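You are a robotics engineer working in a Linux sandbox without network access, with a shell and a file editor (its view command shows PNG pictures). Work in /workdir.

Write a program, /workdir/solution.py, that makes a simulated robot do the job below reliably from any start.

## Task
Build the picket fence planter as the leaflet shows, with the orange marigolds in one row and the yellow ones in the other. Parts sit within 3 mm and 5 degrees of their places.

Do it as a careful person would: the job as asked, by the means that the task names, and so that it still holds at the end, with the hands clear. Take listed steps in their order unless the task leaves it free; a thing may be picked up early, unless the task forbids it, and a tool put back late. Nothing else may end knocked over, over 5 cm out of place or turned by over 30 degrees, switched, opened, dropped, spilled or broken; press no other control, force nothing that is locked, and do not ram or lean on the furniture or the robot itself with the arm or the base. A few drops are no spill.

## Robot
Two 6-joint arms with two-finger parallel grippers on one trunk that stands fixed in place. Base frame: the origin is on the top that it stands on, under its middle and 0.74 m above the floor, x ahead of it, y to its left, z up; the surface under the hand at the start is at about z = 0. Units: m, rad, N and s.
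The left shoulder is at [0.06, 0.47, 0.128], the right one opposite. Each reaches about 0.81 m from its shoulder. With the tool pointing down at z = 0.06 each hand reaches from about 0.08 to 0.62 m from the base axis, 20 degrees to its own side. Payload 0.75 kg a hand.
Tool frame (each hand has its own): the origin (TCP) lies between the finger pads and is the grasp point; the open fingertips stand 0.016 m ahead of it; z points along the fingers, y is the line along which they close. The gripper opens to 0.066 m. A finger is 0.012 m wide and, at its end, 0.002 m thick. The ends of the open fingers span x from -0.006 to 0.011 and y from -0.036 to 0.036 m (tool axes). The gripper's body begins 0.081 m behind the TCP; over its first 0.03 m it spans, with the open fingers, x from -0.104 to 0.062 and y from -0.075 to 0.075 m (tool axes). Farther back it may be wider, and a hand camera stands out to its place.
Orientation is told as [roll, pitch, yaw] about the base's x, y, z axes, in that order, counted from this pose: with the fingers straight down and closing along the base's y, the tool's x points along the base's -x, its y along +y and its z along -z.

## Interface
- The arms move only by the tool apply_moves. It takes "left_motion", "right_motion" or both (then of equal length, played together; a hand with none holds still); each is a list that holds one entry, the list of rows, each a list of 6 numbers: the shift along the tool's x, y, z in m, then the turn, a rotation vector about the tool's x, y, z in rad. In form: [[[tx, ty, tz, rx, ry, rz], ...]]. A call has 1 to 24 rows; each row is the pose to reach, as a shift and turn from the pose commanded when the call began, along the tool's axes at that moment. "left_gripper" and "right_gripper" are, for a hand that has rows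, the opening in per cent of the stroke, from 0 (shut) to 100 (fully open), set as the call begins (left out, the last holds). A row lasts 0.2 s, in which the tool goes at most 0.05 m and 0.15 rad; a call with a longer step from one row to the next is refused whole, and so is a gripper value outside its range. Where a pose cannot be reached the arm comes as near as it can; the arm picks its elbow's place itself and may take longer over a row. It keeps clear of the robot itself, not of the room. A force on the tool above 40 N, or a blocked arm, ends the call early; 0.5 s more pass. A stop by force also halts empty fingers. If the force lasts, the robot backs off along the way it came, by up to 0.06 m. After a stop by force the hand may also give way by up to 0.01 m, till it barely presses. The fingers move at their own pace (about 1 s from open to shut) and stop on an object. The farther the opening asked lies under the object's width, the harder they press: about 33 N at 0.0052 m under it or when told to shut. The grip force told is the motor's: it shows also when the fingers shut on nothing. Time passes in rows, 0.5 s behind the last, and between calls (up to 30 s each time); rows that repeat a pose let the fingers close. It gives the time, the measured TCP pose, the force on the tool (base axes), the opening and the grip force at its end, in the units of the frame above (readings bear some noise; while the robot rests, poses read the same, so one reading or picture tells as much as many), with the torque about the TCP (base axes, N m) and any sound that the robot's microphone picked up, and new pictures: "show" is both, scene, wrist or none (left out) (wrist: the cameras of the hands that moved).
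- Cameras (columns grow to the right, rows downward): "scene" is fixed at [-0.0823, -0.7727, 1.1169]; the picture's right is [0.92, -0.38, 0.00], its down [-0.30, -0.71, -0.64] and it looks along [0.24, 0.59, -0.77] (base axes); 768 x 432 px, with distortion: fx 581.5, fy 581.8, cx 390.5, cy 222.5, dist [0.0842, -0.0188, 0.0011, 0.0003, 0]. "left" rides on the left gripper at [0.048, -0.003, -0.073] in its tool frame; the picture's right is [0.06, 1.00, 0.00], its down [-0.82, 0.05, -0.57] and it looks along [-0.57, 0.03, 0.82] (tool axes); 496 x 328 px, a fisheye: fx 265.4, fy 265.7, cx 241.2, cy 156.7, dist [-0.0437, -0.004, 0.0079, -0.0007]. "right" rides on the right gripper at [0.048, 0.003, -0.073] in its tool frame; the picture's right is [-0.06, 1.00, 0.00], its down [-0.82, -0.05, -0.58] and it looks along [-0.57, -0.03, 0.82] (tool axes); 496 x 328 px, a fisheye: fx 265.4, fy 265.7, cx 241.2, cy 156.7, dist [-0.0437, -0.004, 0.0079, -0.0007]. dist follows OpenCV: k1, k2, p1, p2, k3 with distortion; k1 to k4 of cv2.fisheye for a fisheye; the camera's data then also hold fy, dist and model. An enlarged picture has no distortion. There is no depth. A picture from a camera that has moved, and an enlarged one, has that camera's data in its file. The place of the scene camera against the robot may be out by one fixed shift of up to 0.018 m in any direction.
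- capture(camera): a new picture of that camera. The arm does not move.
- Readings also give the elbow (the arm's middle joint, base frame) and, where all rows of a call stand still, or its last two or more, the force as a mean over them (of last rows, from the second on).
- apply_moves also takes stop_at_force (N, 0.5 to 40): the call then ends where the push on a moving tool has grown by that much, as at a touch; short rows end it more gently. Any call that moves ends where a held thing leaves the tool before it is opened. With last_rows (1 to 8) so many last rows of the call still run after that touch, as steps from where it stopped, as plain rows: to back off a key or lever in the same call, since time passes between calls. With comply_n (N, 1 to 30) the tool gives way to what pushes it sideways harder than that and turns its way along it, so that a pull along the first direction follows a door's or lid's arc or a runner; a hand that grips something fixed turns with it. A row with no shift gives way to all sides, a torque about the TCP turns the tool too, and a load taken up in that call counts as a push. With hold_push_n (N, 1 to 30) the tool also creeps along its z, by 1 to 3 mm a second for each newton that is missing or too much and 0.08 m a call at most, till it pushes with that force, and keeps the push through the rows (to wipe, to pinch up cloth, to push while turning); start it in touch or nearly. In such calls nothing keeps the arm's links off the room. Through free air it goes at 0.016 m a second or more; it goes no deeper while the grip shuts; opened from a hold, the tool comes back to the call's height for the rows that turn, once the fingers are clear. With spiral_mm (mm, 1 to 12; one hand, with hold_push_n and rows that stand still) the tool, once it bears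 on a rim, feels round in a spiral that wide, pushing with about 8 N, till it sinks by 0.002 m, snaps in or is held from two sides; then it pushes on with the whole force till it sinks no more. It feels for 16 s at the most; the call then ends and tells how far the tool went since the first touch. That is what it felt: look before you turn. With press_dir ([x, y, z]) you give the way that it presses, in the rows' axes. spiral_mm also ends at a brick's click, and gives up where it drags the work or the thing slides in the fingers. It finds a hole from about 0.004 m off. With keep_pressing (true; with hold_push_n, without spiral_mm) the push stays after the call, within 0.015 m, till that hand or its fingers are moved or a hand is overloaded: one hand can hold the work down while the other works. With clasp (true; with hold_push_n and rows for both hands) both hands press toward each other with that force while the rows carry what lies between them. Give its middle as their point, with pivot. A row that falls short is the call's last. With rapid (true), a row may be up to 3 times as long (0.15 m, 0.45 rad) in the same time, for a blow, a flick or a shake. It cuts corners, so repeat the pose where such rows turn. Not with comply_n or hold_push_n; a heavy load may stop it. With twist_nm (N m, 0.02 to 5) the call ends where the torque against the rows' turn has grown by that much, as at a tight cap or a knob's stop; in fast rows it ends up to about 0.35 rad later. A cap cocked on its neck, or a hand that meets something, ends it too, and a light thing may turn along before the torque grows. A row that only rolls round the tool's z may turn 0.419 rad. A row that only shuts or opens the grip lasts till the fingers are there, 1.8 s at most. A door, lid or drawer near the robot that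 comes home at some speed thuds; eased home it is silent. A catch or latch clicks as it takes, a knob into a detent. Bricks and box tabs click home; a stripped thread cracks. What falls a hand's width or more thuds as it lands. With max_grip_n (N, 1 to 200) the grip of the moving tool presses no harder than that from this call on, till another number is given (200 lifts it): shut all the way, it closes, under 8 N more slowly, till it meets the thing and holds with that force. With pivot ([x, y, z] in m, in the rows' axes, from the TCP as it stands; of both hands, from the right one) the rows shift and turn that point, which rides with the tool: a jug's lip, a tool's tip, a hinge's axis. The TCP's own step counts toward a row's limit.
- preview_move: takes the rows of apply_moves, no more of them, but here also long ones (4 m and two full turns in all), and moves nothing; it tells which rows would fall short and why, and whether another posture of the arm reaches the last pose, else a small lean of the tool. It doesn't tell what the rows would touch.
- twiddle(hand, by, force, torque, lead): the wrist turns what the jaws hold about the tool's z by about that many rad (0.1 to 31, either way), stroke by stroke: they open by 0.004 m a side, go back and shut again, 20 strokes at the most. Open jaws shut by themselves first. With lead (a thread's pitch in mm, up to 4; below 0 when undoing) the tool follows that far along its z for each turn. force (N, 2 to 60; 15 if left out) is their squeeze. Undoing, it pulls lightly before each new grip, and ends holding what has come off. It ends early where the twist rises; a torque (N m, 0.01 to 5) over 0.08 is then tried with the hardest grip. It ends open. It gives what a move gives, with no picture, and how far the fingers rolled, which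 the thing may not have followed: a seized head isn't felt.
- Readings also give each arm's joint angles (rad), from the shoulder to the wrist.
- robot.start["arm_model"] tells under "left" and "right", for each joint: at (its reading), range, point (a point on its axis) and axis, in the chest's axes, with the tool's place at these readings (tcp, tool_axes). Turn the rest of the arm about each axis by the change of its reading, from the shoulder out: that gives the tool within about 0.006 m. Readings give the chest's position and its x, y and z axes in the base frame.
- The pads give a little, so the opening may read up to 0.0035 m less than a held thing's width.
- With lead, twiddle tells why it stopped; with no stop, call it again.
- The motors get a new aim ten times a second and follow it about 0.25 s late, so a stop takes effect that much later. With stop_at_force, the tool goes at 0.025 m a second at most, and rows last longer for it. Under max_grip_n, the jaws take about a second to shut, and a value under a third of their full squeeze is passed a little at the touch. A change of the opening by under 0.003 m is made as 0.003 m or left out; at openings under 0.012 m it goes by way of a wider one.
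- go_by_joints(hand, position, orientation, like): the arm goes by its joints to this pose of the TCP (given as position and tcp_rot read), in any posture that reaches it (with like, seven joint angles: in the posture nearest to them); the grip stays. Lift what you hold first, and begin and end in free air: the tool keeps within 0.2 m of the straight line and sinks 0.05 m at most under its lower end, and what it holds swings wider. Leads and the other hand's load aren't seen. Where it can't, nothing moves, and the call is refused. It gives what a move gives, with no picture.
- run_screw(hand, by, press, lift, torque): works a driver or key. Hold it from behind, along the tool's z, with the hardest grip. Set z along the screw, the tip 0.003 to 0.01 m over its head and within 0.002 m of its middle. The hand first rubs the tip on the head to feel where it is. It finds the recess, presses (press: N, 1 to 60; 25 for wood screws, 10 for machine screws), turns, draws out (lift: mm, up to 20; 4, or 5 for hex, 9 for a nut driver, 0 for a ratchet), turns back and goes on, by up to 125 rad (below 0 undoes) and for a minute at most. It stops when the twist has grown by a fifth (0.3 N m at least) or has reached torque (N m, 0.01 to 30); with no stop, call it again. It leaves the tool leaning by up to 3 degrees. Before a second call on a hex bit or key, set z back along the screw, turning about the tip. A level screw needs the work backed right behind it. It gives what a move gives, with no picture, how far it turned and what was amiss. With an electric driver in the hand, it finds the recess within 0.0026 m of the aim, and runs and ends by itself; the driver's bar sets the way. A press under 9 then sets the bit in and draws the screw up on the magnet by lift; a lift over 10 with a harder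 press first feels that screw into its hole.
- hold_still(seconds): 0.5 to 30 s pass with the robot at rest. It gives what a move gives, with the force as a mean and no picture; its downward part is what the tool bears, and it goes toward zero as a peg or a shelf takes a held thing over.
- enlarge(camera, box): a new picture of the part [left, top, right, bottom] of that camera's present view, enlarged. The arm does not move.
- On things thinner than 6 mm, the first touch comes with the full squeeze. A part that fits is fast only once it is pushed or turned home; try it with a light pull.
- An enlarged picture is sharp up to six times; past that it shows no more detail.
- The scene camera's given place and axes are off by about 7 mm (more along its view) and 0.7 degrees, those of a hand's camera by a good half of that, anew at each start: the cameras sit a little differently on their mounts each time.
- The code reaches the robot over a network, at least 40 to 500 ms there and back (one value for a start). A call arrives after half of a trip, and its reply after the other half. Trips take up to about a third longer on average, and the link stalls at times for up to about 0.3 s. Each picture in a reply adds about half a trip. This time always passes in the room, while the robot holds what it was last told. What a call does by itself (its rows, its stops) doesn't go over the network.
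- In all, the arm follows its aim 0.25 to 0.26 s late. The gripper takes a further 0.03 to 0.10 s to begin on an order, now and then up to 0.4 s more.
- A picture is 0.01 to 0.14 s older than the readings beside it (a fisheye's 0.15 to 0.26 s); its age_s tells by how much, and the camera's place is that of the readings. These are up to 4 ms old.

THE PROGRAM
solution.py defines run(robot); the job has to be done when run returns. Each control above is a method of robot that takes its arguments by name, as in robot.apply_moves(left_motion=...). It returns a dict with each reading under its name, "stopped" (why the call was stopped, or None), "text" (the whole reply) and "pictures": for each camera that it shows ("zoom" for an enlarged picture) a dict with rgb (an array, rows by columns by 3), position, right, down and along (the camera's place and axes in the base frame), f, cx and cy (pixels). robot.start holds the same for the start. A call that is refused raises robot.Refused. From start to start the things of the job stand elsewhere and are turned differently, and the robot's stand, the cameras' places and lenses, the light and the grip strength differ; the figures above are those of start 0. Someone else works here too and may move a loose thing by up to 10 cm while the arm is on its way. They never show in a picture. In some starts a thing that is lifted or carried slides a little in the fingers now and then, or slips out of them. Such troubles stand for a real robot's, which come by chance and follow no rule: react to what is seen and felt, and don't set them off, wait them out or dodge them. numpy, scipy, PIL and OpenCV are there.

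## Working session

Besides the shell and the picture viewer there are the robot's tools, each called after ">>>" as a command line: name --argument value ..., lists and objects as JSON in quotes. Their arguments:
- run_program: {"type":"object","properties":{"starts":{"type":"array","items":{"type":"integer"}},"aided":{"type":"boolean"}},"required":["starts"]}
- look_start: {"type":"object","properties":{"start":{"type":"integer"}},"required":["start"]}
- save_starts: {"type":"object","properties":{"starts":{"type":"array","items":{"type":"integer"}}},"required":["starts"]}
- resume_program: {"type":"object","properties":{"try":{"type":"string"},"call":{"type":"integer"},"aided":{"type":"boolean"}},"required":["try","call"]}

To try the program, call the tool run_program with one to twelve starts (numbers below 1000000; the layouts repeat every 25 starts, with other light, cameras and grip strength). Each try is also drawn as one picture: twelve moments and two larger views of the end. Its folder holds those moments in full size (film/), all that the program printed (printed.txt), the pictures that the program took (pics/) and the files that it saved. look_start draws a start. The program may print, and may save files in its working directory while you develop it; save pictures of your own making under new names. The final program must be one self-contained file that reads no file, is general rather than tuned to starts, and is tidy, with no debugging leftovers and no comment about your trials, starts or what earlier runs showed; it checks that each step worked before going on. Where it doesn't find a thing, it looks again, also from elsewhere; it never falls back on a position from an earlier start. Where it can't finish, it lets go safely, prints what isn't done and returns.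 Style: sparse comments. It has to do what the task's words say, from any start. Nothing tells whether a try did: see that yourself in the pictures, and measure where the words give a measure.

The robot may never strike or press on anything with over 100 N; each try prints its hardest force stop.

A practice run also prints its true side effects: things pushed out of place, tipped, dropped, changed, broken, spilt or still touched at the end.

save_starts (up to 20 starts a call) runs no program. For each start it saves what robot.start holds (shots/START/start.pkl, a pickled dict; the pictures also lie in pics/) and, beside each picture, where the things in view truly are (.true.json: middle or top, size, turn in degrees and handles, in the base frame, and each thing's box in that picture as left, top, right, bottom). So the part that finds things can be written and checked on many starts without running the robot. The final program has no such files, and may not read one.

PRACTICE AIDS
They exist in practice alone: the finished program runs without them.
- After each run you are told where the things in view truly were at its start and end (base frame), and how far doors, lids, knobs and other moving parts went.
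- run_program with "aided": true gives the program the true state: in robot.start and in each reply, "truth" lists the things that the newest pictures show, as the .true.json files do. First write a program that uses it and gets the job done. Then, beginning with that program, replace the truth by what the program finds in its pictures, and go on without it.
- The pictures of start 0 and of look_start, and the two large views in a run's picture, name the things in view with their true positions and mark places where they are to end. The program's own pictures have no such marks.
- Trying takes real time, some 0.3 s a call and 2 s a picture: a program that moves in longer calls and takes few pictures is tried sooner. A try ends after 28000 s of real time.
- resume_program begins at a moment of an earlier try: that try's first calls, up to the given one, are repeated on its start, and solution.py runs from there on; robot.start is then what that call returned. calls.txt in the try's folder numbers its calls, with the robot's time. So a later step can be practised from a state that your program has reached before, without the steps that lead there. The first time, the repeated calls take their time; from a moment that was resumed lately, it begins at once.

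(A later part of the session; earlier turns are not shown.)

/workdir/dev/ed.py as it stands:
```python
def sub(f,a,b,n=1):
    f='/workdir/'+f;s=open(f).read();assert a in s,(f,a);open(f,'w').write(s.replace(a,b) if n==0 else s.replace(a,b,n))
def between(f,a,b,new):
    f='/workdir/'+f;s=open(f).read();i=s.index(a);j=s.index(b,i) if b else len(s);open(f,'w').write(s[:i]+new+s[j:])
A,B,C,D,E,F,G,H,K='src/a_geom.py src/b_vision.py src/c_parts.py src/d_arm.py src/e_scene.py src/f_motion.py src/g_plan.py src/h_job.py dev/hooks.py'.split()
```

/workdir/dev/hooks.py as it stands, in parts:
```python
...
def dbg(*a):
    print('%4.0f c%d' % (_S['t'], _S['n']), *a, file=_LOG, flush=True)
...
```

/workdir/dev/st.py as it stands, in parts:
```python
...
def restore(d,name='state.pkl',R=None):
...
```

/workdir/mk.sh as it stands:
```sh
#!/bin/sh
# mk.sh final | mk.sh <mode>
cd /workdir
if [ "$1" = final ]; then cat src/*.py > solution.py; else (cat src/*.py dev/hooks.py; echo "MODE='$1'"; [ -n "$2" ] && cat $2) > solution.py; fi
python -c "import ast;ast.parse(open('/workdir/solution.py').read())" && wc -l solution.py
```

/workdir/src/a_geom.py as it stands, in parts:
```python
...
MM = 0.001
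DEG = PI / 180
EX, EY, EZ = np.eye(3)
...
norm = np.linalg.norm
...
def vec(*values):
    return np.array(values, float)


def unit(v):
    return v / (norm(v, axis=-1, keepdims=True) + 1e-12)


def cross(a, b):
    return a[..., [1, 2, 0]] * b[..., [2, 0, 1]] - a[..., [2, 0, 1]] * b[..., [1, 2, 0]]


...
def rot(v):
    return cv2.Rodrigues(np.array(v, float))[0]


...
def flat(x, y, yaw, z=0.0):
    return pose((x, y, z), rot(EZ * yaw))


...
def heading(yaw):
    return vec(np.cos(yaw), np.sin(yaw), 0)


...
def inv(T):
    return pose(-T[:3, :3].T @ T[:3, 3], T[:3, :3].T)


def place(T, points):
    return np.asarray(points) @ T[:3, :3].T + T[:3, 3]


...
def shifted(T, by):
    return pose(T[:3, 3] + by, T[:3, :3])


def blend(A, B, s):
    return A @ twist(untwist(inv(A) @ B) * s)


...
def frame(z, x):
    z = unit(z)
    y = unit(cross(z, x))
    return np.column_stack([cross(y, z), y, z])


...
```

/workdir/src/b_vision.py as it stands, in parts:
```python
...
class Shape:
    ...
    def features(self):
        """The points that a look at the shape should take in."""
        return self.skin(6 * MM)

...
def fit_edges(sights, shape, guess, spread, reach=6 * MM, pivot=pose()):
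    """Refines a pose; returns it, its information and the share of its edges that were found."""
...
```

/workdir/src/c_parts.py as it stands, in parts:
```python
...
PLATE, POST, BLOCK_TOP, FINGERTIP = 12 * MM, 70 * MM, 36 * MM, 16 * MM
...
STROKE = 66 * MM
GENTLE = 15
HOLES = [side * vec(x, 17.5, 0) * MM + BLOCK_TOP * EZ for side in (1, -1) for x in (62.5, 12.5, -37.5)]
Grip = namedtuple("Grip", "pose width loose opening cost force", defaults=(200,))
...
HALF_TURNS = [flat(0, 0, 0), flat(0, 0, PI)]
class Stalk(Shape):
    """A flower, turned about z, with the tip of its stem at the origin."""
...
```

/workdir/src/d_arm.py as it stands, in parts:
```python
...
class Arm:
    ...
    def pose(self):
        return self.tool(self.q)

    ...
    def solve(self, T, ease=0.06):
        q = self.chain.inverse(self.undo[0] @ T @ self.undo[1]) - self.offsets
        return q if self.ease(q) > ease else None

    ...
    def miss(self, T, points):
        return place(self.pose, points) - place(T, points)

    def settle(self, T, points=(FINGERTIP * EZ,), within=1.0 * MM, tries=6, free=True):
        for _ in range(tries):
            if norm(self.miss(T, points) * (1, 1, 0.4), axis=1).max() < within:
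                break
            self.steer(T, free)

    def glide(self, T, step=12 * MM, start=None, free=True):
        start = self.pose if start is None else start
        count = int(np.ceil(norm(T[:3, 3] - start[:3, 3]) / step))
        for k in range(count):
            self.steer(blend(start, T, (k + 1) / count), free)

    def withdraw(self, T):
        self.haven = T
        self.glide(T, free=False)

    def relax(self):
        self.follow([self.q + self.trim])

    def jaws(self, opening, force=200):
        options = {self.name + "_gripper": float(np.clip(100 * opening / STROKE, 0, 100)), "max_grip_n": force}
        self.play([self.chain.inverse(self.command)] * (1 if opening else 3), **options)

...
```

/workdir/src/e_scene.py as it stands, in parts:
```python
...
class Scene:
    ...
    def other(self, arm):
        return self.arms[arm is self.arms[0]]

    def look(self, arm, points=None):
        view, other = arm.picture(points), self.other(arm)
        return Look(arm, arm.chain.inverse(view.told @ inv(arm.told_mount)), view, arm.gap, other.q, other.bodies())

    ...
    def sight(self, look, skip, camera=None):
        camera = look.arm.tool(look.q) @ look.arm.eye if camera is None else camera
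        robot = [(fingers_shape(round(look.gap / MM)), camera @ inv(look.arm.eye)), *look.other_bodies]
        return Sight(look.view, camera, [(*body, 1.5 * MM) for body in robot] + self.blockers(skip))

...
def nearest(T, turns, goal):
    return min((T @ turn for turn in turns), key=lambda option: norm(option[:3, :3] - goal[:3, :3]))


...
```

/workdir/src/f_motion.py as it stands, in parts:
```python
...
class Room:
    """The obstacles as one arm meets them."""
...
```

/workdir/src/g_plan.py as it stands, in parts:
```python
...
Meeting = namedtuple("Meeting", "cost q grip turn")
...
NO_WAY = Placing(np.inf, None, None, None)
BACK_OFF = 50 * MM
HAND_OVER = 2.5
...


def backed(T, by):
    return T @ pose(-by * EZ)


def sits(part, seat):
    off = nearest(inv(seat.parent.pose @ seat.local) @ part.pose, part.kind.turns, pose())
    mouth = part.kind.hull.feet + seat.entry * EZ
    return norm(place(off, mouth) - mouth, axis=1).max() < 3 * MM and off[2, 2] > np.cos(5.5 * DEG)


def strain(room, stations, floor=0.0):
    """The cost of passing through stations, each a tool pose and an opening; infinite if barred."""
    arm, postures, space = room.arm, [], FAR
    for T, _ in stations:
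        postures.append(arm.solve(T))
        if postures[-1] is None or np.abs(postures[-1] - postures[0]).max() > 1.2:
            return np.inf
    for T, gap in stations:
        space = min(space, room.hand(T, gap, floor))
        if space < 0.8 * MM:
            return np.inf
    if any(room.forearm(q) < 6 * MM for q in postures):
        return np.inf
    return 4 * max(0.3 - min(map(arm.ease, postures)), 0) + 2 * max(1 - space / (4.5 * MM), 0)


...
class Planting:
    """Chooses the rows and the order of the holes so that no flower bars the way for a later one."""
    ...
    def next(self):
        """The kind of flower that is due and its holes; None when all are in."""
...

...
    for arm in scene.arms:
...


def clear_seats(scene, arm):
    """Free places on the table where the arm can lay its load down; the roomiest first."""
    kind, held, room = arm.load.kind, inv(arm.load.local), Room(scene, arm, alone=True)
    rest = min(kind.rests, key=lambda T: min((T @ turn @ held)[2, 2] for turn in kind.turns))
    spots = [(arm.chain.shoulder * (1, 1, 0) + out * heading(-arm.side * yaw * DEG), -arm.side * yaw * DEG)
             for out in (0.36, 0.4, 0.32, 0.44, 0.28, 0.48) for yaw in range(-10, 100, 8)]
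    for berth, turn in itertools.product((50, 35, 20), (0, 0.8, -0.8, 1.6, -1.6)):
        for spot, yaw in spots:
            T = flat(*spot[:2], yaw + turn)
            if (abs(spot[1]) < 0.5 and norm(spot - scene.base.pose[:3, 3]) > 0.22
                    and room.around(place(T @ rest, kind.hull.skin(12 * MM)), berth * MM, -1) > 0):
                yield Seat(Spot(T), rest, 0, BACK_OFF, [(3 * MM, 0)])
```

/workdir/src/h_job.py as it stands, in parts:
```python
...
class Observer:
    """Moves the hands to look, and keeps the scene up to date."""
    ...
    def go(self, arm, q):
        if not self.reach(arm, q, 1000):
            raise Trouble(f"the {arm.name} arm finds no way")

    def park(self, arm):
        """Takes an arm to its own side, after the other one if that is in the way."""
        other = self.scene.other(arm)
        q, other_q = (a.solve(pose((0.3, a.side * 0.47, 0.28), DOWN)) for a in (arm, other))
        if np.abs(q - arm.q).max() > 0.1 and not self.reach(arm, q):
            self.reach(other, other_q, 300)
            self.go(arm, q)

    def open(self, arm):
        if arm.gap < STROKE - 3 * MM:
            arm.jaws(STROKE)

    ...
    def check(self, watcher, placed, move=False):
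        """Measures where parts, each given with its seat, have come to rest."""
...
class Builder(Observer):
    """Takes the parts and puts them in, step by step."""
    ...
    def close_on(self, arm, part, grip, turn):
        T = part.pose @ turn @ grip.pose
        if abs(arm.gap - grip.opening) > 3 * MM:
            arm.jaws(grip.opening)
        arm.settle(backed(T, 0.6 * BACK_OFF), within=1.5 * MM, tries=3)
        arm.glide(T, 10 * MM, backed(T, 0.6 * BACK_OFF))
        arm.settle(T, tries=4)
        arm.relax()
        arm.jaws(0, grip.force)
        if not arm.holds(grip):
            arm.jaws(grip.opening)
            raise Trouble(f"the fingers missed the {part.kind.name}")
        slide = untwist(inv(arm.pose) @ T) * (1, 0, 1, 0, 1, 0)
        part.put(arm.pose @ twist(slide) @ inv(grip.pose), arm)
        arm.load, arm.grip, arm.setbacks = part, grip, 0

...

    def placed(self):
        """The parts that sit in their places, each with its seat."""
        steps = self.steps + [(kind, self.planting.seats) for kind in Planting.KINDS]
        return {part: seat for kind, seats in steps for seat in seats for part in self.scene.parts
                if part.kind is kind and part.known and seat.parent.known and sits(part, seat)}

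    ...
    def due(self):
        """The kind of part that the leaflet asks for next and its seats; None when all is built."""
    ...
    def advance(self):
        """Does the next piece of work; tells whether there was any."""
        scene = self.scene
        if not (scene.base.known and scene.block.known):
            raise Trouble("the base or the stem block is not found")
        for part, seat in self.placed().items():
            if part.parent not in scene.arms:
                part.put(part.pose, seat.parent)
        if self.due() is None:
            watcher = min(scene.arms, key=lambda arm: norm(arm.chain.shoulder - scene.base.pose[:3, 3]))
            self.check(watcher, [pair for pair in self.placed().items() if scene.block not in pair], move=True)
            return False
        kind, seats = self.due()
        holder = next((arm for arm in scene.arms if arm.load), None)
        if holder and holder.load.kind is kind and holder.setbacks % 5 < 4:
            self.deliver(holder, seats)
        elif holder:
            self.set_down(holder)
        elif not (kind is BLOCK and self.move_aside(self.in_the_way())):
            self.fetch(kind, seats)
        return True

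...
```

```bash
cd /workdir; cp -r src old/src5; cd dev && python - <<'E'
from ed import *
sub(G,'NO_WAY = ','Nudge = namedtuple("Nudge", "cost arm pose way")\nNO_WAY = ')
sub(G,'HAND_OVER = 2.5\n','HAND_OVER = 2.5\nPAST_UPRIGHT, JAW_PLAY = 3.3 * MM, 1.2 * MM\n')
sub(G,'''def clear_seats(''','''def nudges(scene, flower, seat):
    """Poses in which one closing finger tips a leaning flower's head just past the upright, where it stays."""
    heart = place(flower.pose, flower.kind.shape.heart * EZ)
    lean = (heart - (seat.parent.pose @ seat.local)[:3, 3])[:2]
    for arm in scene.arms:
        room = Room(scene, arm, [flower], True)
        for aside in np.arange(-40, 41, 10) * DEG:
            way = heading(np.arctan2(-lean[1], -lean[0]) + aside)
            travel = norm(lean) * np.cos(aside) + np.sqrt(max(PAST_UPRIGHT ** 2 - (norm(lean) * np.sin(aside)) ** 2, 0))
            for tilt, slant, roll in itertools.product(np.arange(-72, 73, 12) * DEG, (0, 0.25, -0.25), HALF_TURNS):
                R = rot(way * tilt) @ frame(-EZ, cross(EZ, way)) @ rot(EX * slant)
                T = pose(heart + (travel + JAW_PLAY) * way, R) @ roll @ pose((5 * MM - FINGERTIP) * EZ)
                cost = strain(room, [(backed(T, by), STROKE) for by in (0, 20 * MM, BACK_OFF)] + [(T, 38 * MM)])
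                if cost < np.inf:
                    yield Nudge(cost + 3 * aside ** 2 + abs(slant) + 0.2 * tilt ** 2, arm, T, way)


def clear_seats(''')
E
cat > nf.py <<'E'
from st import *
for d in sorted(glob.glob('/workdir/runs/02[12]_start*')):
    sc=restore(d,'end.pkl');P=Planting(sc);o=[];t0=time.time()
    for f in sc.flowers:
        seat=next((s for s in P.seats if f.known and sits(f,s)),None)
        if not seat: continue
        n=min(nudges(sc,f,seat),key=lambda n:n.cost,default=None)
        off=place(inv(seat.parent.pose@seat.local)@f.pose,[f.kind.hull.middle,f.kind.shape.heart*EZ])[:,:2]
        l=unit(place(f.pose,f.kind.shape.heart*EZ)[:2]-(seat.parent.pose@seat.local)[:2,3])
        o.append('%s%.1f/%.1f:%s'%(f.kind.name[0],*norm(off,axis=1)*1000,n and '%s%.1f@%.0f'%(n.arm.name[0],n.cost,np.degrees(np.arccos(min(1,-l@n.way[:2]))))))
    print(d[-2:],' '.join(o),'%.0fs'%(time.time()-t0))
E
python nf.py
```

```text
46 o3.6/8.1:l0.0@0 o4.0/8.5:r0.0@0 o3.4/7.5:r0.0@0 y1.7/3.7:None y2.9/5.7:l0.2@10 y2.6/4.9:r0.8@0 8s
50 o3.9/8.0:r0.0@0 o4.1/8.6:l0.0@0 o4.3/8.9:r0.0@0 y3.1/5.5:r0.5@0 y2.1/5.1:l0.9@20 y2.7/5.8:l0.6@10 10s
52 o3.9/8.3:r0.0@0 o4.3/8.1:r0.0@0 o4.3/8.0:r0.0@0 y3.1/6.2:l0.6@0 y2.0/5.1:r1.0@0 y3.1/5.6:r1.3@0 8s
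53 o3.6/7.1:r0.0@0 o2.5/5.7:l0.3@0 o1.8/4.0:r0.8@30 y2.8/5.3:None y2.9/5.6:r0.6@0 y2.9/5.9:l0.3@10 7s
54 o3.4/7.2:r0.0@0 o3.8/9.0:r0.0@0 o3.2/6.9:r0.0@0 y2.2/4.7:None y3.0/6.0:l0.3@10 y2.0/4.4:r0.3@0 7s
55 o4.5/7.8:r0.1@10 o4.4/8.7:r0.1@10 o3.0/6.7:r0.0@0 y3.2/6.8:l0.0@0 y2.8/5.6:r0.7@10 y2.5/4.6:l1.4@10 11s
56 o4.4/7.3:r0.0@0 o3.5/7.8:r0.0@0 y2.5/4.6:l0.7@10 y2.3/4.7:l2.2@40 y2.1/4.3:None 6s
60 o2.7/7.2:r0.0@0 o4.1/8.8:r0.0@0 o4.0/7.2:r0.0@0 y2.0/4.3:r0.8@20 y2.6/5.9:None y2.4/5.3:r1.9@40 7s
64 o3.9/7.0:r0.0@0 o2.7/5.6:r0.0@0 3s
69 o3.1/6.5:r0.0@0 o4.1/7.8:r0.0@0 o3.4/6.5:r0.0@0 y2.3/5.2:r0.0@0 y3.1/5.9:r0.9@0 y1.9/4.1:r1.8@10 11s
73 o3.7/7.7:l0.0@0 o4.1/8.0:r0.0@0 o3.7/7.7:l0.2@10 y2.4/5.1:r1.1@20 y1.4/4.1:l3.7@40 y2.6/5.6:l1.2@10 6s
74 o3.9/7.1:r0.0@0 o2.4/5.5:r1.7@40 o4.4/8.1:r0.0@0 y2.6/5.6:l0.7@20 y1.8/4.3:r0.1@10 y3.1/5.0:r3.0@20 8s
75 o3.6/8.1:r0.0@0 o3.7/7.4:l0.0@0 o3.6/7.8:r0.0@0 y2.3/4.2:r0.9@20 y2.6/5.6:l0.0@0 y2.1/4.2:l1.8@30 9s
76 o2.9/6.9:r0.1@0 o4.2/8.2:r0.0@0 o2.9/6.3:r0.0@0 y2.5/4.7:r2.2@40 y3.4/6.4:l2.3@20 y1.7/4.7:None 5s
77 o3.1/7.1:r0.0@0 o3.6/6.9:r0.0@0 o3.7/7.1:r0.0@0 y2.2/4.5:r1.3@20 y2.2/4.3:r1.1@10 y2.2/4.4:l0.6@0 7s
78 o4.7/8.9:l0.0@0 o3.7/8.3:r0.1@10 o4.4/8.6:l0.2@10 y2.5/4.5:r2.9@40 y2.6/5.1:None y2.9/4.8:l0.3@10 8s
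79 o3.8/7.8:r0.0@0 o3.0/6.7:r0.0@0 o3.9/7.6:r0.0@0 y1.9/4.6:None y2.8/5.4:l0.8@20 y2.7/5.1:r1.0@20 9s
80 o3.9/8.1:r0.0@0 o3.3/7.7:r0.0@0 o2.9/7.0:r0.0@0 y2.5/5.6:l1.0@20 y2.4/5.3:r1.7@10 y2.7/5.6:r0.8@10 9s
84 o3.4/7.0:l0.0@0 o3.8/8.1:r0.0@0 o3.5/7.3:l0.0@0 y3.3/6.2:l0.0@0 y2.1/4.5:r0.3@10 y3.0/6.0:None 11s
87 o3.9/8.0:r0.0@0 o3.7/6.3:r0.1@10 o3.5/7.6:r0.0@0 y1.6/3.7:None y2.5/5.1:r0.3@0 y2.8/5.8:r0.3@0 8s
88 o3.4/7.9:r0.0@0 o3.7/7.2:r0.1@10 o3.7/6.5:l0.0@0 y2.0/4.4:l0.3@0 y1.7/3.0:r2.1@40 y2.0/5.0:r3.1@40 11s
89 o3.7/7.8:r0.0@0 o3.7/7.5:l0.1@0 o3.7/7.6:r0.1@0 y0.6/0.8:l1.1@20 y2.4/5.6:l0.5@0 y2.7/5.8:l1.1@20 8s
98 o3.6/5.9:r0.0@0 o4.2/8.0:l0.0@0 o2.7/5.7:l0.2@10 y2.9/5.8:r0.4@10 y2.4/4.5:r3.2@40 y2.7/5.6:None 8s
99 o4.3/8.6:r0.0@0 o3.1/6.3:r0.0@0 o3.9/7.8:r0.0@0 y3.5/6.5:l0.4@10 y2.9/5.3:r1.9@20 y2.8/5.7:r0.2@10 12s
```

```bash
cd /workdir/dev && python - <<'E'
from ed import *
sub(G,'''def strain(room''','''def astray(part, seat):
    """How far the part's middle is from its place."""
    middle = part.kind.hull.middle
    return norm((place(part.pose, middle) - place(seat.parent.pose @ seat.local, middle))[:2])


def strain(room''')
sub(H,'''    def placed(self):''','''    def nudge(self, flower, nudge):
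        scene, arm = self.scene, nudge.arm
        self.park(scene.other(arm))
        self.open(arm)
        self.go(arm, arm.solve(backed(nudge.pose, BACK_OFF)))
        fit = fit_edges([scene.sight(scene.look(arm, flower.features()), [flower])], flower.kind.shape, flower.pose, (MM, 1e-4), 3 * MM)
        T = shifted(nudge.pose, nudge.way * (nudge.way @ (fit.pose - flower.pose)[:3, 3]) * (fit.share > 0.4))
        arm.approach(T)
        beyond = JAW_PLAY + arm.miss(T, FINGERTIP * EZ) @ nudge.way
        arm.jaws(2 * (Stalk.BALL[0] + max(beyond, 0)), FEATHER)
        arm.jaws(STROKE)
        arm.withdraw(backed(arm.pose, BACK_OFF))

    def straighten(self, flower, seat):
        """The holes are wide enough to let a flower lean out of its place; tips it back if it does."""
        arm = min(self.scene.arms, key=lambda a: norm(a.chain.shoulder - flower.pose[:3, 3]))
        self.check(arm, [(flower, seat)], move=True)
        for limit in vec(2.3, 2.4, 2.6, 2.8, 3) * MM:
            nudge = astray(flower, seat) > limit and min(nudges(self.scene, flower, seat), key=lambda n: n.cost, default=None)
            if nudge:
                self.nudge(flower, nudge)
                self.check(nudge.arm, [(flower, seat)], move=True)

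    def placed(self):''')
sub(H,'''        if self.due() is None:
''','''        if self.due() is None:
            for flower in reversed(scene.flowers):
                self.straighten(flower, self.placed()[flower])
''')
sub(H,'''        arm.settle(backed(T, 0.6 * BACK_OFF), within=1.5 * MM, tries=3)
        arm.glide(T, 10 * MM, backed(T, 0.6 * BACK_OFF))
        arm.settle(T, tries=4)
        arm.relax()
''','''        arm.approach(T)
''')
sub(D,'''    def withdraw(self, T):''','''    def approach(self, T):
        self.settle(backed(T, 30 * MM), within=1.5 * MM, tries=3)
        self.glide(T, 10 * MM, backed(T, 30 * MM))
        self.settle(T, tries=4)
        self.relax()

    def withdraw(self, T):''')
sub(G,'''def backed(T, by):
    return T @ pose(-by * EZ)


''','')
sub(A,'''def blend(A, B, s):''','''def backed(T, by):
    return T @ pose(-by * EZ)


def blend(A, B, s):''')
sub(C,'GENTLE = 15\n','GENTLE, FEATHER = 15, 3\n')
E
cat > x3.py <<'E'
def _rel(s,f):
    seat=s.placed().get(f)
    if not seat: return None
    off=place(inv(seat.parent.pose@seat.local)@f.pose,[f.kind.hull.middle,f.kind.shape.heart*EZ])[:,:2]*1000
    return 'est mid %s head %s'%(off[0].round(1),off[1].round(1))
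def _tru(s,only=None):
    T=s.scene.robot.capture(camera='scene').get('truth',[])
    for a in ('left','right'): T=T+s.scene.robot.capture(camera=a).get('truth',[])
    b=[t for t in T if t['name']=='stem block']
    if not b: return
    B=nearest(flat(*b[0]['centre'][:2],b[0]['yaw']*DEG),HALF_TURNS,s.scene.block.pose);o={}
    for t in T:
        if 'mari' in t['name'] and t['tilt']<20:
            p=place(inv(B),t['centre']);k=int(np.argmin([norm((p-h)[:2]) for h in HOLES]))
            o[k]='%d%s%s t%s'%(k,'oy'[t['size'][2]<.12],((p-HOLES[k])[:2]*1000).round(1),t['tilt'])
    return ' '.join(v for k,v in sorted(o.items()) if only is None or norm((place(inv(s.scene.block.pose),only.pose[:3,3])-HOLES[k])[:2])<.01)
_ck=Observer.check
def _ck2(s,w,placed,move=False):
    _ck(s,w,placed,move)
    if move and len(placed)==1: dbg('LEAN',_rel(s,placed[0][0]),'true',_tru(s,placed[0][0]))
    elif move: dbg('FINAL',_tru(s),'est',[round(astray(f,s.placed()[f])*1000,1) for f in s.scene.flowers])
Observer.check=_ck2
_nd=Builder.nudge
def _nd2(s,f,n):
    _S['fits']=[];P=f.pose;_nd(s,f,n);ft=_S['fits'][0]
    dbg('NUDGE',n.arm.name,'cost %.1f way'%n.cost,(n.way@s.scene.block.pose[:3,:3])[:2].round(2),'slant %.2f'%n.pose[2,1],'shift %.1f sh %.2f'%(1000*n.way@(ft.pose-P)[:3,3],ft.share))
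Builder.nudge=_nd2
E
cd .. && ./mk.sh full dev/x3.py
```

```text
2157 solution.py
```

>>> run_program --starts '[4,6,7,8,10,11]' --aided true

```text
start 4: the program ran to its end; ended at 1533 s after 983 calls; force stops 0; side effects: none; picture: runs/024_start4/film.png
truly, at the start (base frame, m): planter base middle [0.389, -0.158, 0.035], turned -86.0 degrees; stem block middle [0.239, -0.129, 0.018], turned -107.0 degrees; long fence panel middle [0.336, 0.177, 0.043], turned -126.0 degrees; long fence panel middle [0.381, 0.144, 0.043], turned -126.0 degrees; short fence panel middle [0.457, -0.431, 0.043], turned -79.0 degrees; short fence panel middle [0.511, -0.42, 0.043], turned -79.0 degrees; plastic marigold middle [0.493, 0.048, 0.011], turned 119.0 degrees; plastic marigold middle [0.528, -0.227, 0.011], turned 21.0 degrees; plastic marigold middle [0.548, -0.103, 0.012], turned -163.0 degrees; plastic marigold middle [0.093, -0.221, 0.011], turned -12.0 degrees; plastic marigold middle [0.509, -0.325, 0.011], turned -129.0 degrees; plastic marigold middle [0.241, -0.5, 0.01], turned 69.0 degrees; flower stand middle [0.345, 0.015, 0.02], turned 0.0 degrees; long panel holder middle [0.359, 0.161, 0.01], turned -126.0 degrees; flower stand middle [0.345, -0.315, 0.02], turned 0.0 degrees; short panel holder middle [0.484, -0.426, 0.01], turned -79.0 degrees
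truly, at the end (base frame, m): planter base middle [0.391, -0.157, 0.035], turned -86.0 degrees; stem block middle [0.391, -0.157, 0.03], turned 95.0 degrees; long fence panel middle [0.349, -0.161, 0.047], turned -86.0 degrees; long fence panel middle [0.433, -0.155, 0.047], turned -86.0 degrees; short fence panel middle [0.384, -0.071, 0.047], turned 4.0 degrees; short fence panel middle [0.398, -0.244, 0.047], turned 4.0 degrees; plastic marigold middle [0.371, -0.095, 0.067], turned 58.0 degrees; plastic marigold middle [0.415, -0.219, 0.082], turned 70.0 degrees; plastic marigold middle [0.371, -0.145, 0.067], turned 102.0 degrees; plastic marigold middle [0.407, -0.117, 0.082], turned 92.0 degrees; plastic marigold middle [0.375, -0.198, 0.067], turned 94.0 degrees; plastic marigold middle [0.411, -0.167, 0.082], turned 61.0 degrees; flower stand middle [0.345, -0.315, 0.02], turned 0.0 degrees; short panel holder middle [0.489, -0.425, 0.01], turned -79.0 degrees; long panel holder middle [0.36, 0.16, 0.01], turned -126.0 degrees
Setback: the yellow marigold is not where it was

start 6: the program ran to its end; ended at 1979 s after 1057 calls; force stops 0; side effects: none; picture: runs/024_start6/film.png
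truly, at the start (base frame, m): planter base middle [0.438, -0.058, 0.035], turned 7.0 degrees; stem block middle [0.285, -0.036, 0.018], turned 87.0 degrees; long fence panel middle [0.418, 0.267, 0.043], turned -70.0 degrees; long fence panel middle [0.47, 0.286, 0.043], turned -70.0 degrees; short fence panel middle [0.369, -0.318, 0.043], turned -116.0 degrees; short fence panel middle [0.42, -0.343, 0.043], turned -116.0 degrees; plastic marigold middle [0.24, 0.223, 0.012], turned 141.0 degrees; plastic marigold middle [0.135, -0.021, 0.01], turned 16.0 degrees; plastic marigold middle [0.513, 0.06, 0.011], turned 175.0 degrees; plastic marigold middle [0.526, -0.173, 0.011], turned 7.0 degrees; plastic marigold middle [0.125, -0.222, 0.011], turned -129.0 degrees; plastic marigold middle [0.55, -0.332, 0.01], turned 102.0 degrees; flower stand middle [0.345, 0.115, 0.02], turned 0.0 degrees; long panel holder middle [0.444, 0.277, 0.01], turned -70.0 degrees; flower stand middle [0.345, -0.215, 0.02], turned 0.0 degrees; short panel holder middle [0.394, -0.33, 0.01], turned -116.0 degrees
truly, at the end (base frame, m): planter base middle [0.44, -0.059, 0.035], turned 6.0 degrees; stem block middle [0.44, -0.06, 0.03], turned 6.0 degrees; long fence panel middle [0.444, -0.101, 0.047], turned -174.0 degrees; long fence panel middle [0.435, -0.018, 0.047], turned 6.0 degrees; short fence panel middle [0.353, -0.069, 0.047], turned -84.0 degrees; short fence panel middle [0.527, -0.049, 0.047], turned -84.0 degrees; plastic marigold middle [0.499, -0.038, 0.067], turned 6.0 degrees; plastic marigold middle [0.479, -0.075, 0.082], turned -12.0 degrees; plastic marigold middle [0.401, -0.046, 0.067], turned 13.0 degrees; plastic marigold middle [0.379, -0.081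, 0.082], turned 102.0 degrees; plastic marigold middle [0.452, -0.042, 0.067], turned 99.0 degrees; plastic marigold middle [0.427, -0.078, 0.082], turned -174.0 degrees; short panel holder middle [0.395, -0.33, 0.01], turned -116.0 degrees; long panel holder middle [0.443, 0.277, 0.01], turned -70.0 degrees; flower stand middle [0.345, -0.215, 0.02], turned 0.0 degrees; flower stand middle [0.345, 0.115, 0.02], turned 0.0 degrees

start 7: the program ran to its end; ended at 2003 s after 1257 calls; force stops 0; side effects: none; picture: runs/024_start7/film.png
truly, at the start (base frame, m): planter base middle [0.461, -0.051, 0.035], turned -122.0 degrees; stem block middle [0.296, -0.096, 0.018], turned -96.0 degrees; long fence panel middle [0.247, 0.281, 0.043], turned -123.0 degrees; long fence panel middle [0.294, 0.25, 0.043], turned -123.0 degrees; short fence panel middle [0.459, -0.357, 0.043], turned -84.0 degrees; short fence panel middle [0.515, -0.351, 0.043], turned -84.0 degrees; plastic marigold middle [0.17, -0.089, 0.012], turned 122.0 degrees; plastic marigold middle [0.287, 0.029, 0.01], turned -93.0 degrees; plastic marigold middle [0.215, 0.079, 0.011], turned -130.0 degrees; plastic marigold middle [0.52, -0.214, 0.01], turned -79.0 degrees; plastic marigold middle [0.178, -0.357, 0.011], turned 52.0 degrees; plastic marigold middle [0.116, -0.201, 0.011], turned 64.0 degrees; flower stand middle [0.307, 0.123, 0.02], turned -4.0 degrees; flower stand middle [0.35, -0.22, 0.02], turned 3.0 degrees; long panel holder middle [0.27, 0.265, 0.01], turned -123.0 degrees; short panel holder middle [0.487, -0.354, 0.01], turned -84.0 degrees
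truly, at the end (base frame, m): planter base middle [0.505, -0.054, 0.035], turned -129.0 degrees; stem block middle [0.506, -0.053, 0.03], turned -129.0 degrees; long fence panel middle [0.472, -0.028, 0.047], turned -129.0 degrees; long fence panel middle [0.538, -0.08, 0.047], turned -129.0 degrees; short fence panel middle [0.56, 0.014, 0.047], turned 141.0 degrees; short fence panel middle [0.451, -0.121, 0.047], turned 141.0 degrees; plastic marigold middle [0.529, 0.007, 0.067], turned 66.0 degrees; plastic marigold middle [0.513, -0.075, 0.082], turned 53.0 degrees; plastic marigold middle [0.499, -0.03, 0.067], turned 154.0 degrees; plastic marigold middle [0.479, -0.11, 0.082], turned -11.0 degrees; plastic marigold middle [0.467, -0.07, 0.067], turned 74.0 degrees; plastic marigold middle [0.542, -0.031, 0.082], turned 87.0 degrees; long panel holder middle [0.272, 0.265, 0.01], turned -123.0 degrees; short panel holder middle [0.491, -0.354, 0.01], turned -84.0 degrees; flower stand middle [0.349, -0.22, 0.02], turned 2.0 degrees; flower stand middle [0.307, 0.123, 0.02], turned -4.0 degrees
Setback: the base is not where it was
Setback: the short panel does not go in
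Setback: the short panel does not go in

start 8: the program ran to its end; ended at 1555 s after 903 calls; force stops 0; side effects: none; picture: runs/024_start8/film.png
truly, at the start (base frame, m): planter base middle [0.426, -0.001, 0.035], turned 155.0 degrees; stem block middle [0.225, -0.013, 0.018], turned 133.0 degrees; long fence panel middle [0.301, 0.335, 0.043], turned -92.0 degrees; long fence panel middle [0.357, 0.332, 0.043], turned -92.0 degrees; short fence panel middle [0.356, -0.292, 0.043], turned -104.0 degrees; short fence panel middle [0.41, -0.306, 0.043], turned -104.0 degrees; plastic marigold middle [0.142, 0.21, 0.011], turned 122.0 degrees; plastic marigold middle [0.497, 0.385, 0.01], turned 21.0 degrees; plastic marigold middle [0.466, 0.161, 0.011], turned 103.0 degrees; plastic marigold middle [0.21, -0.356, 0.01], turned 13.0 degrees; plastic marigold middle [0.43, -0.152, 0.011], turned 12.0 degrees; plastic marigold middle [0.221, -0.223, 0.01], turned 70.0 degrees; flower stand middle [0.295, -0.165, 0.02], turned 0.0 degrees; flower stand middle [0.295, 0.165, 0.02], turned 0.0 degrees; short panel holder middle [0.383, -0.299, 0.01], turned -104.0 degrees; long panel holder middle [0.329, 0.333, 0.01], turned -92.0 degrees
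truly, at the end (base frame, m): planter base middle [0.428, -0.002, 0.035], turned 155.0 degrees; stem block middle [0.428, -0.003, 0.03], turned 155.0 degrees; long fence panel middle [0.445, 0.036, 0.047], turned -25.0 degrees; long fence panel middle [0.41, -0.04, 0.047], turned -25.0 degrees; short fence panel middle [0.35, 0.035, 0.047], turned 65.0 degrees; short fence panel middle [0.506, -0.039, 0.047], turned 65.0 degrees; plastic marigold middle [0.412, -0.013, 0.067], turned 97.0 degrees; plastic marigold middle [0.448, 0.01, 0.082], turned 10.0 degrees; plastic marigold middle [0.363, 0.009, 0.067], turned 65.0 degrees; plastic marigold middle [0.4, 0.032, 0.082], turned 78.0 degrees; plastic marigold middle [0.454, -0.032, 0.067], turned -179.0 degrees; plastic marigold middle [0.494, -0.015, 0.082], turned 137.0 degrees; long panel holder middle [0.328, 0.333, 0.01], turned -93.0 degrees; short panel holder middle [0.385, -0.299, 0.01], turned -105.0 degrees; flower stand middle [0.295, 0.165, 0.02], turned 0.0 degrees; flower stand middle [0.295, -0.165, 0.02], turned 0.0 degrees

start 10: the program ran to its end; ended at 1626 s after 948 calls; force stops 0; side effects: none; picture: runs/024_start10/film.png
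truly, at the start (base frame, m): planter base middle [0.435, -0.122, 0.035], turned 155.0 degrees; stem block middle [0.258, -0.097, 0.018], turned 81.0 degrees; long fence panel middle [0.322, 0.21, 0.043], turned -90.0 degrees; long fence panel middle [0.378, 0.21, 0.043], turned -90.0 degrees; short fence panel middle [0.3, -0.42, 0.043], turned -77.0 degrees; short fence panel middle [0.355, -0.407, 0.043], turned -77.0 degrees; plastic marigold middle [0.133, -0.222, 0.011], turned -79.0 degrees; plastic marigold middle [0.21, 0.214, 0.01], turned 179.0 degrees; plastic marigold middle [0.609, 0.235, 0.011], turned -68.0 degrees; plastic marigold middle [0.105, -0.124, 0.011], turned -114.0 degrees; plastic marigold middle [0.198, -0.353, 0.011], turned -97.0 degrees; plastic marigold middle [0.471, -0.332, 0.011], turned 178.0 degrees; flower stand middle [0.295, 0.065, 0.02], turned 0.0 degrees; flower stand middle [0.295, -0.265, 0.02], turned 0.0 degrees; long panel holder middle [0.35, 0.21, 0.01], turned -90.0 degrees; short panel holder middle [0.327, -0.414, 0.01], turned -77.0 degrees
truly, at the end (base frame, m): planter base middle [0.435, -0.12, 0.035], turned 155.0 degrees; stem block middle [0.436, -0.121, 0.03], turned -25.0 degrees; long fence panel middle [0.418, -0.158, 0.047], turned 155.0 degrees; long fence panel middle [0.452, -0.082, 0.047], turned -25.0 degrees; short fence panel middle [0.515, -0.156, 0.047], turned 65.0 degrees; short fence panel middle [0.357, -0.084, 0.047], turned 66.0 degrees; plastic marigold middle [0.499, -0.129, 0.067], turned 173.0 degrees; plastic marigold middle [0.42, -0.13, 0.082], turned -25.0 degrees; plastic marigold middle [0.455, -0.112, 0.067], turned 11.0 degrees; plastic marigold middle [0.463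, -0.154, 0.082], turned -169.0 degrees; plastic marigold middle [0.411, -0.089, 0.067], turned -115.0 degrees; plastic marigold middle [0.372, -0.112, 0.082], turned 75.0 degrees; short panel holder middle [0.332, -0.412, 0.01], turned -77.0 degrees; flower stand middle [0.295, -0.265, 0.02], turned 0.0 degrees; long panel holder middle [0.349, 0.21, 0.01], turned -90.0 degrees

start 11: the program ran to its end; ended at 1630 s after 1017 calls; force stops 0; side effects: none; picture: runs/024_start11/film.png
truly, at the start (base frame, m): planter base middle [0.35, 0.0, 0.035], turned -90.0 degrees; stem block middle [0.199, -0.029, 0.018], turned -135.0 degrees; long fence panel middle [0.284, 0.293, 0.043], turned -74.0 degrees; long fence panel middle [0.338, 0.309, 0.043], turned -74.0 degrees; short fence panel middle [0.321, -0.327, 0.043], turned -78.0 degrees; short fence panel middle [0.376, -0.316, 0.043], turned -78.0 degrees; plastic marigold middle [0.14, 0.278, 0.011], turned -19.0 degrees; plastic marigold middle [0.208, 0.126, 0.01], turned 65.0 degrees; plastic marigold middle [0.474, 0.13, 0.011], turned -115.0 degrees; plastic marigold middle [0.238, -0.314, 0.01], turned -167.0 degrees; plastic marigold middle [0.114, -0.203, 0.011], turned 11.0 degrees; plastic marigold middle [0.482, -0.115, 0.011], turned -32.0 degrees; flower stand middle [0.295, -0.165, 0.02], turned 0.0 degrees; long panel holder middle [0.311, 0.301, 0.01], turned -74.0 degrees; flower stand middle [0.295, 0.165, 0.02], turned 0.0 degrees; short panel holder middle [0.349, -0.321, 0.01], turned -78.0 degrees
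truly, at the end (base frame, m): planter base middle [0.353, -0.002, 0.035], turned -90.0 degrees; stem block middle [0.353, -0.002, 0.03], turned 90.0 degrees; long fence panel middle [0.395, -0.002, 0.047], turned -90.0 degrees; long fence panel middle [0.311, -0.002, 0.047], turned -90.0 degrees; short fence panel middle [0.354, 0.084, 0.047], turned 180.0 degrees; short fence panel middle [0.352, -0.089, 0.047], turned 0.0 degrees; plastic marigold middle [0.334, 0.063, 0.067], turned -2.0 degrees; plastic marigold middle [0.372, -0.012, 0.082], turned 74.0 degrees; plastic marigold middle [0.334, -0.037, 0.067], turned 122.0 degrees; plastic marigold middle [0.372, 0.038, 0.082], turned 66.0 degrees; plastic marigold middle [0.338, 0.013, 0.067], turned 93.0 degrees; plastic marigold middle [0.372, -0.063, 0.082], turned 130.0 degrees; short panel holder middle [0.355, -0.32, 0.01], turned -79.0 degrees; long panel holder middle [0.311, 0.301, 0.01], turned -74.0 degrees; flower stand middle [0.295, -0.165, 0.02], turned 0.0 degrees; flower stand middle [0.295, 0.165, 0.02], turned 0.0 degrees
Setback: the long panel does not go in
```

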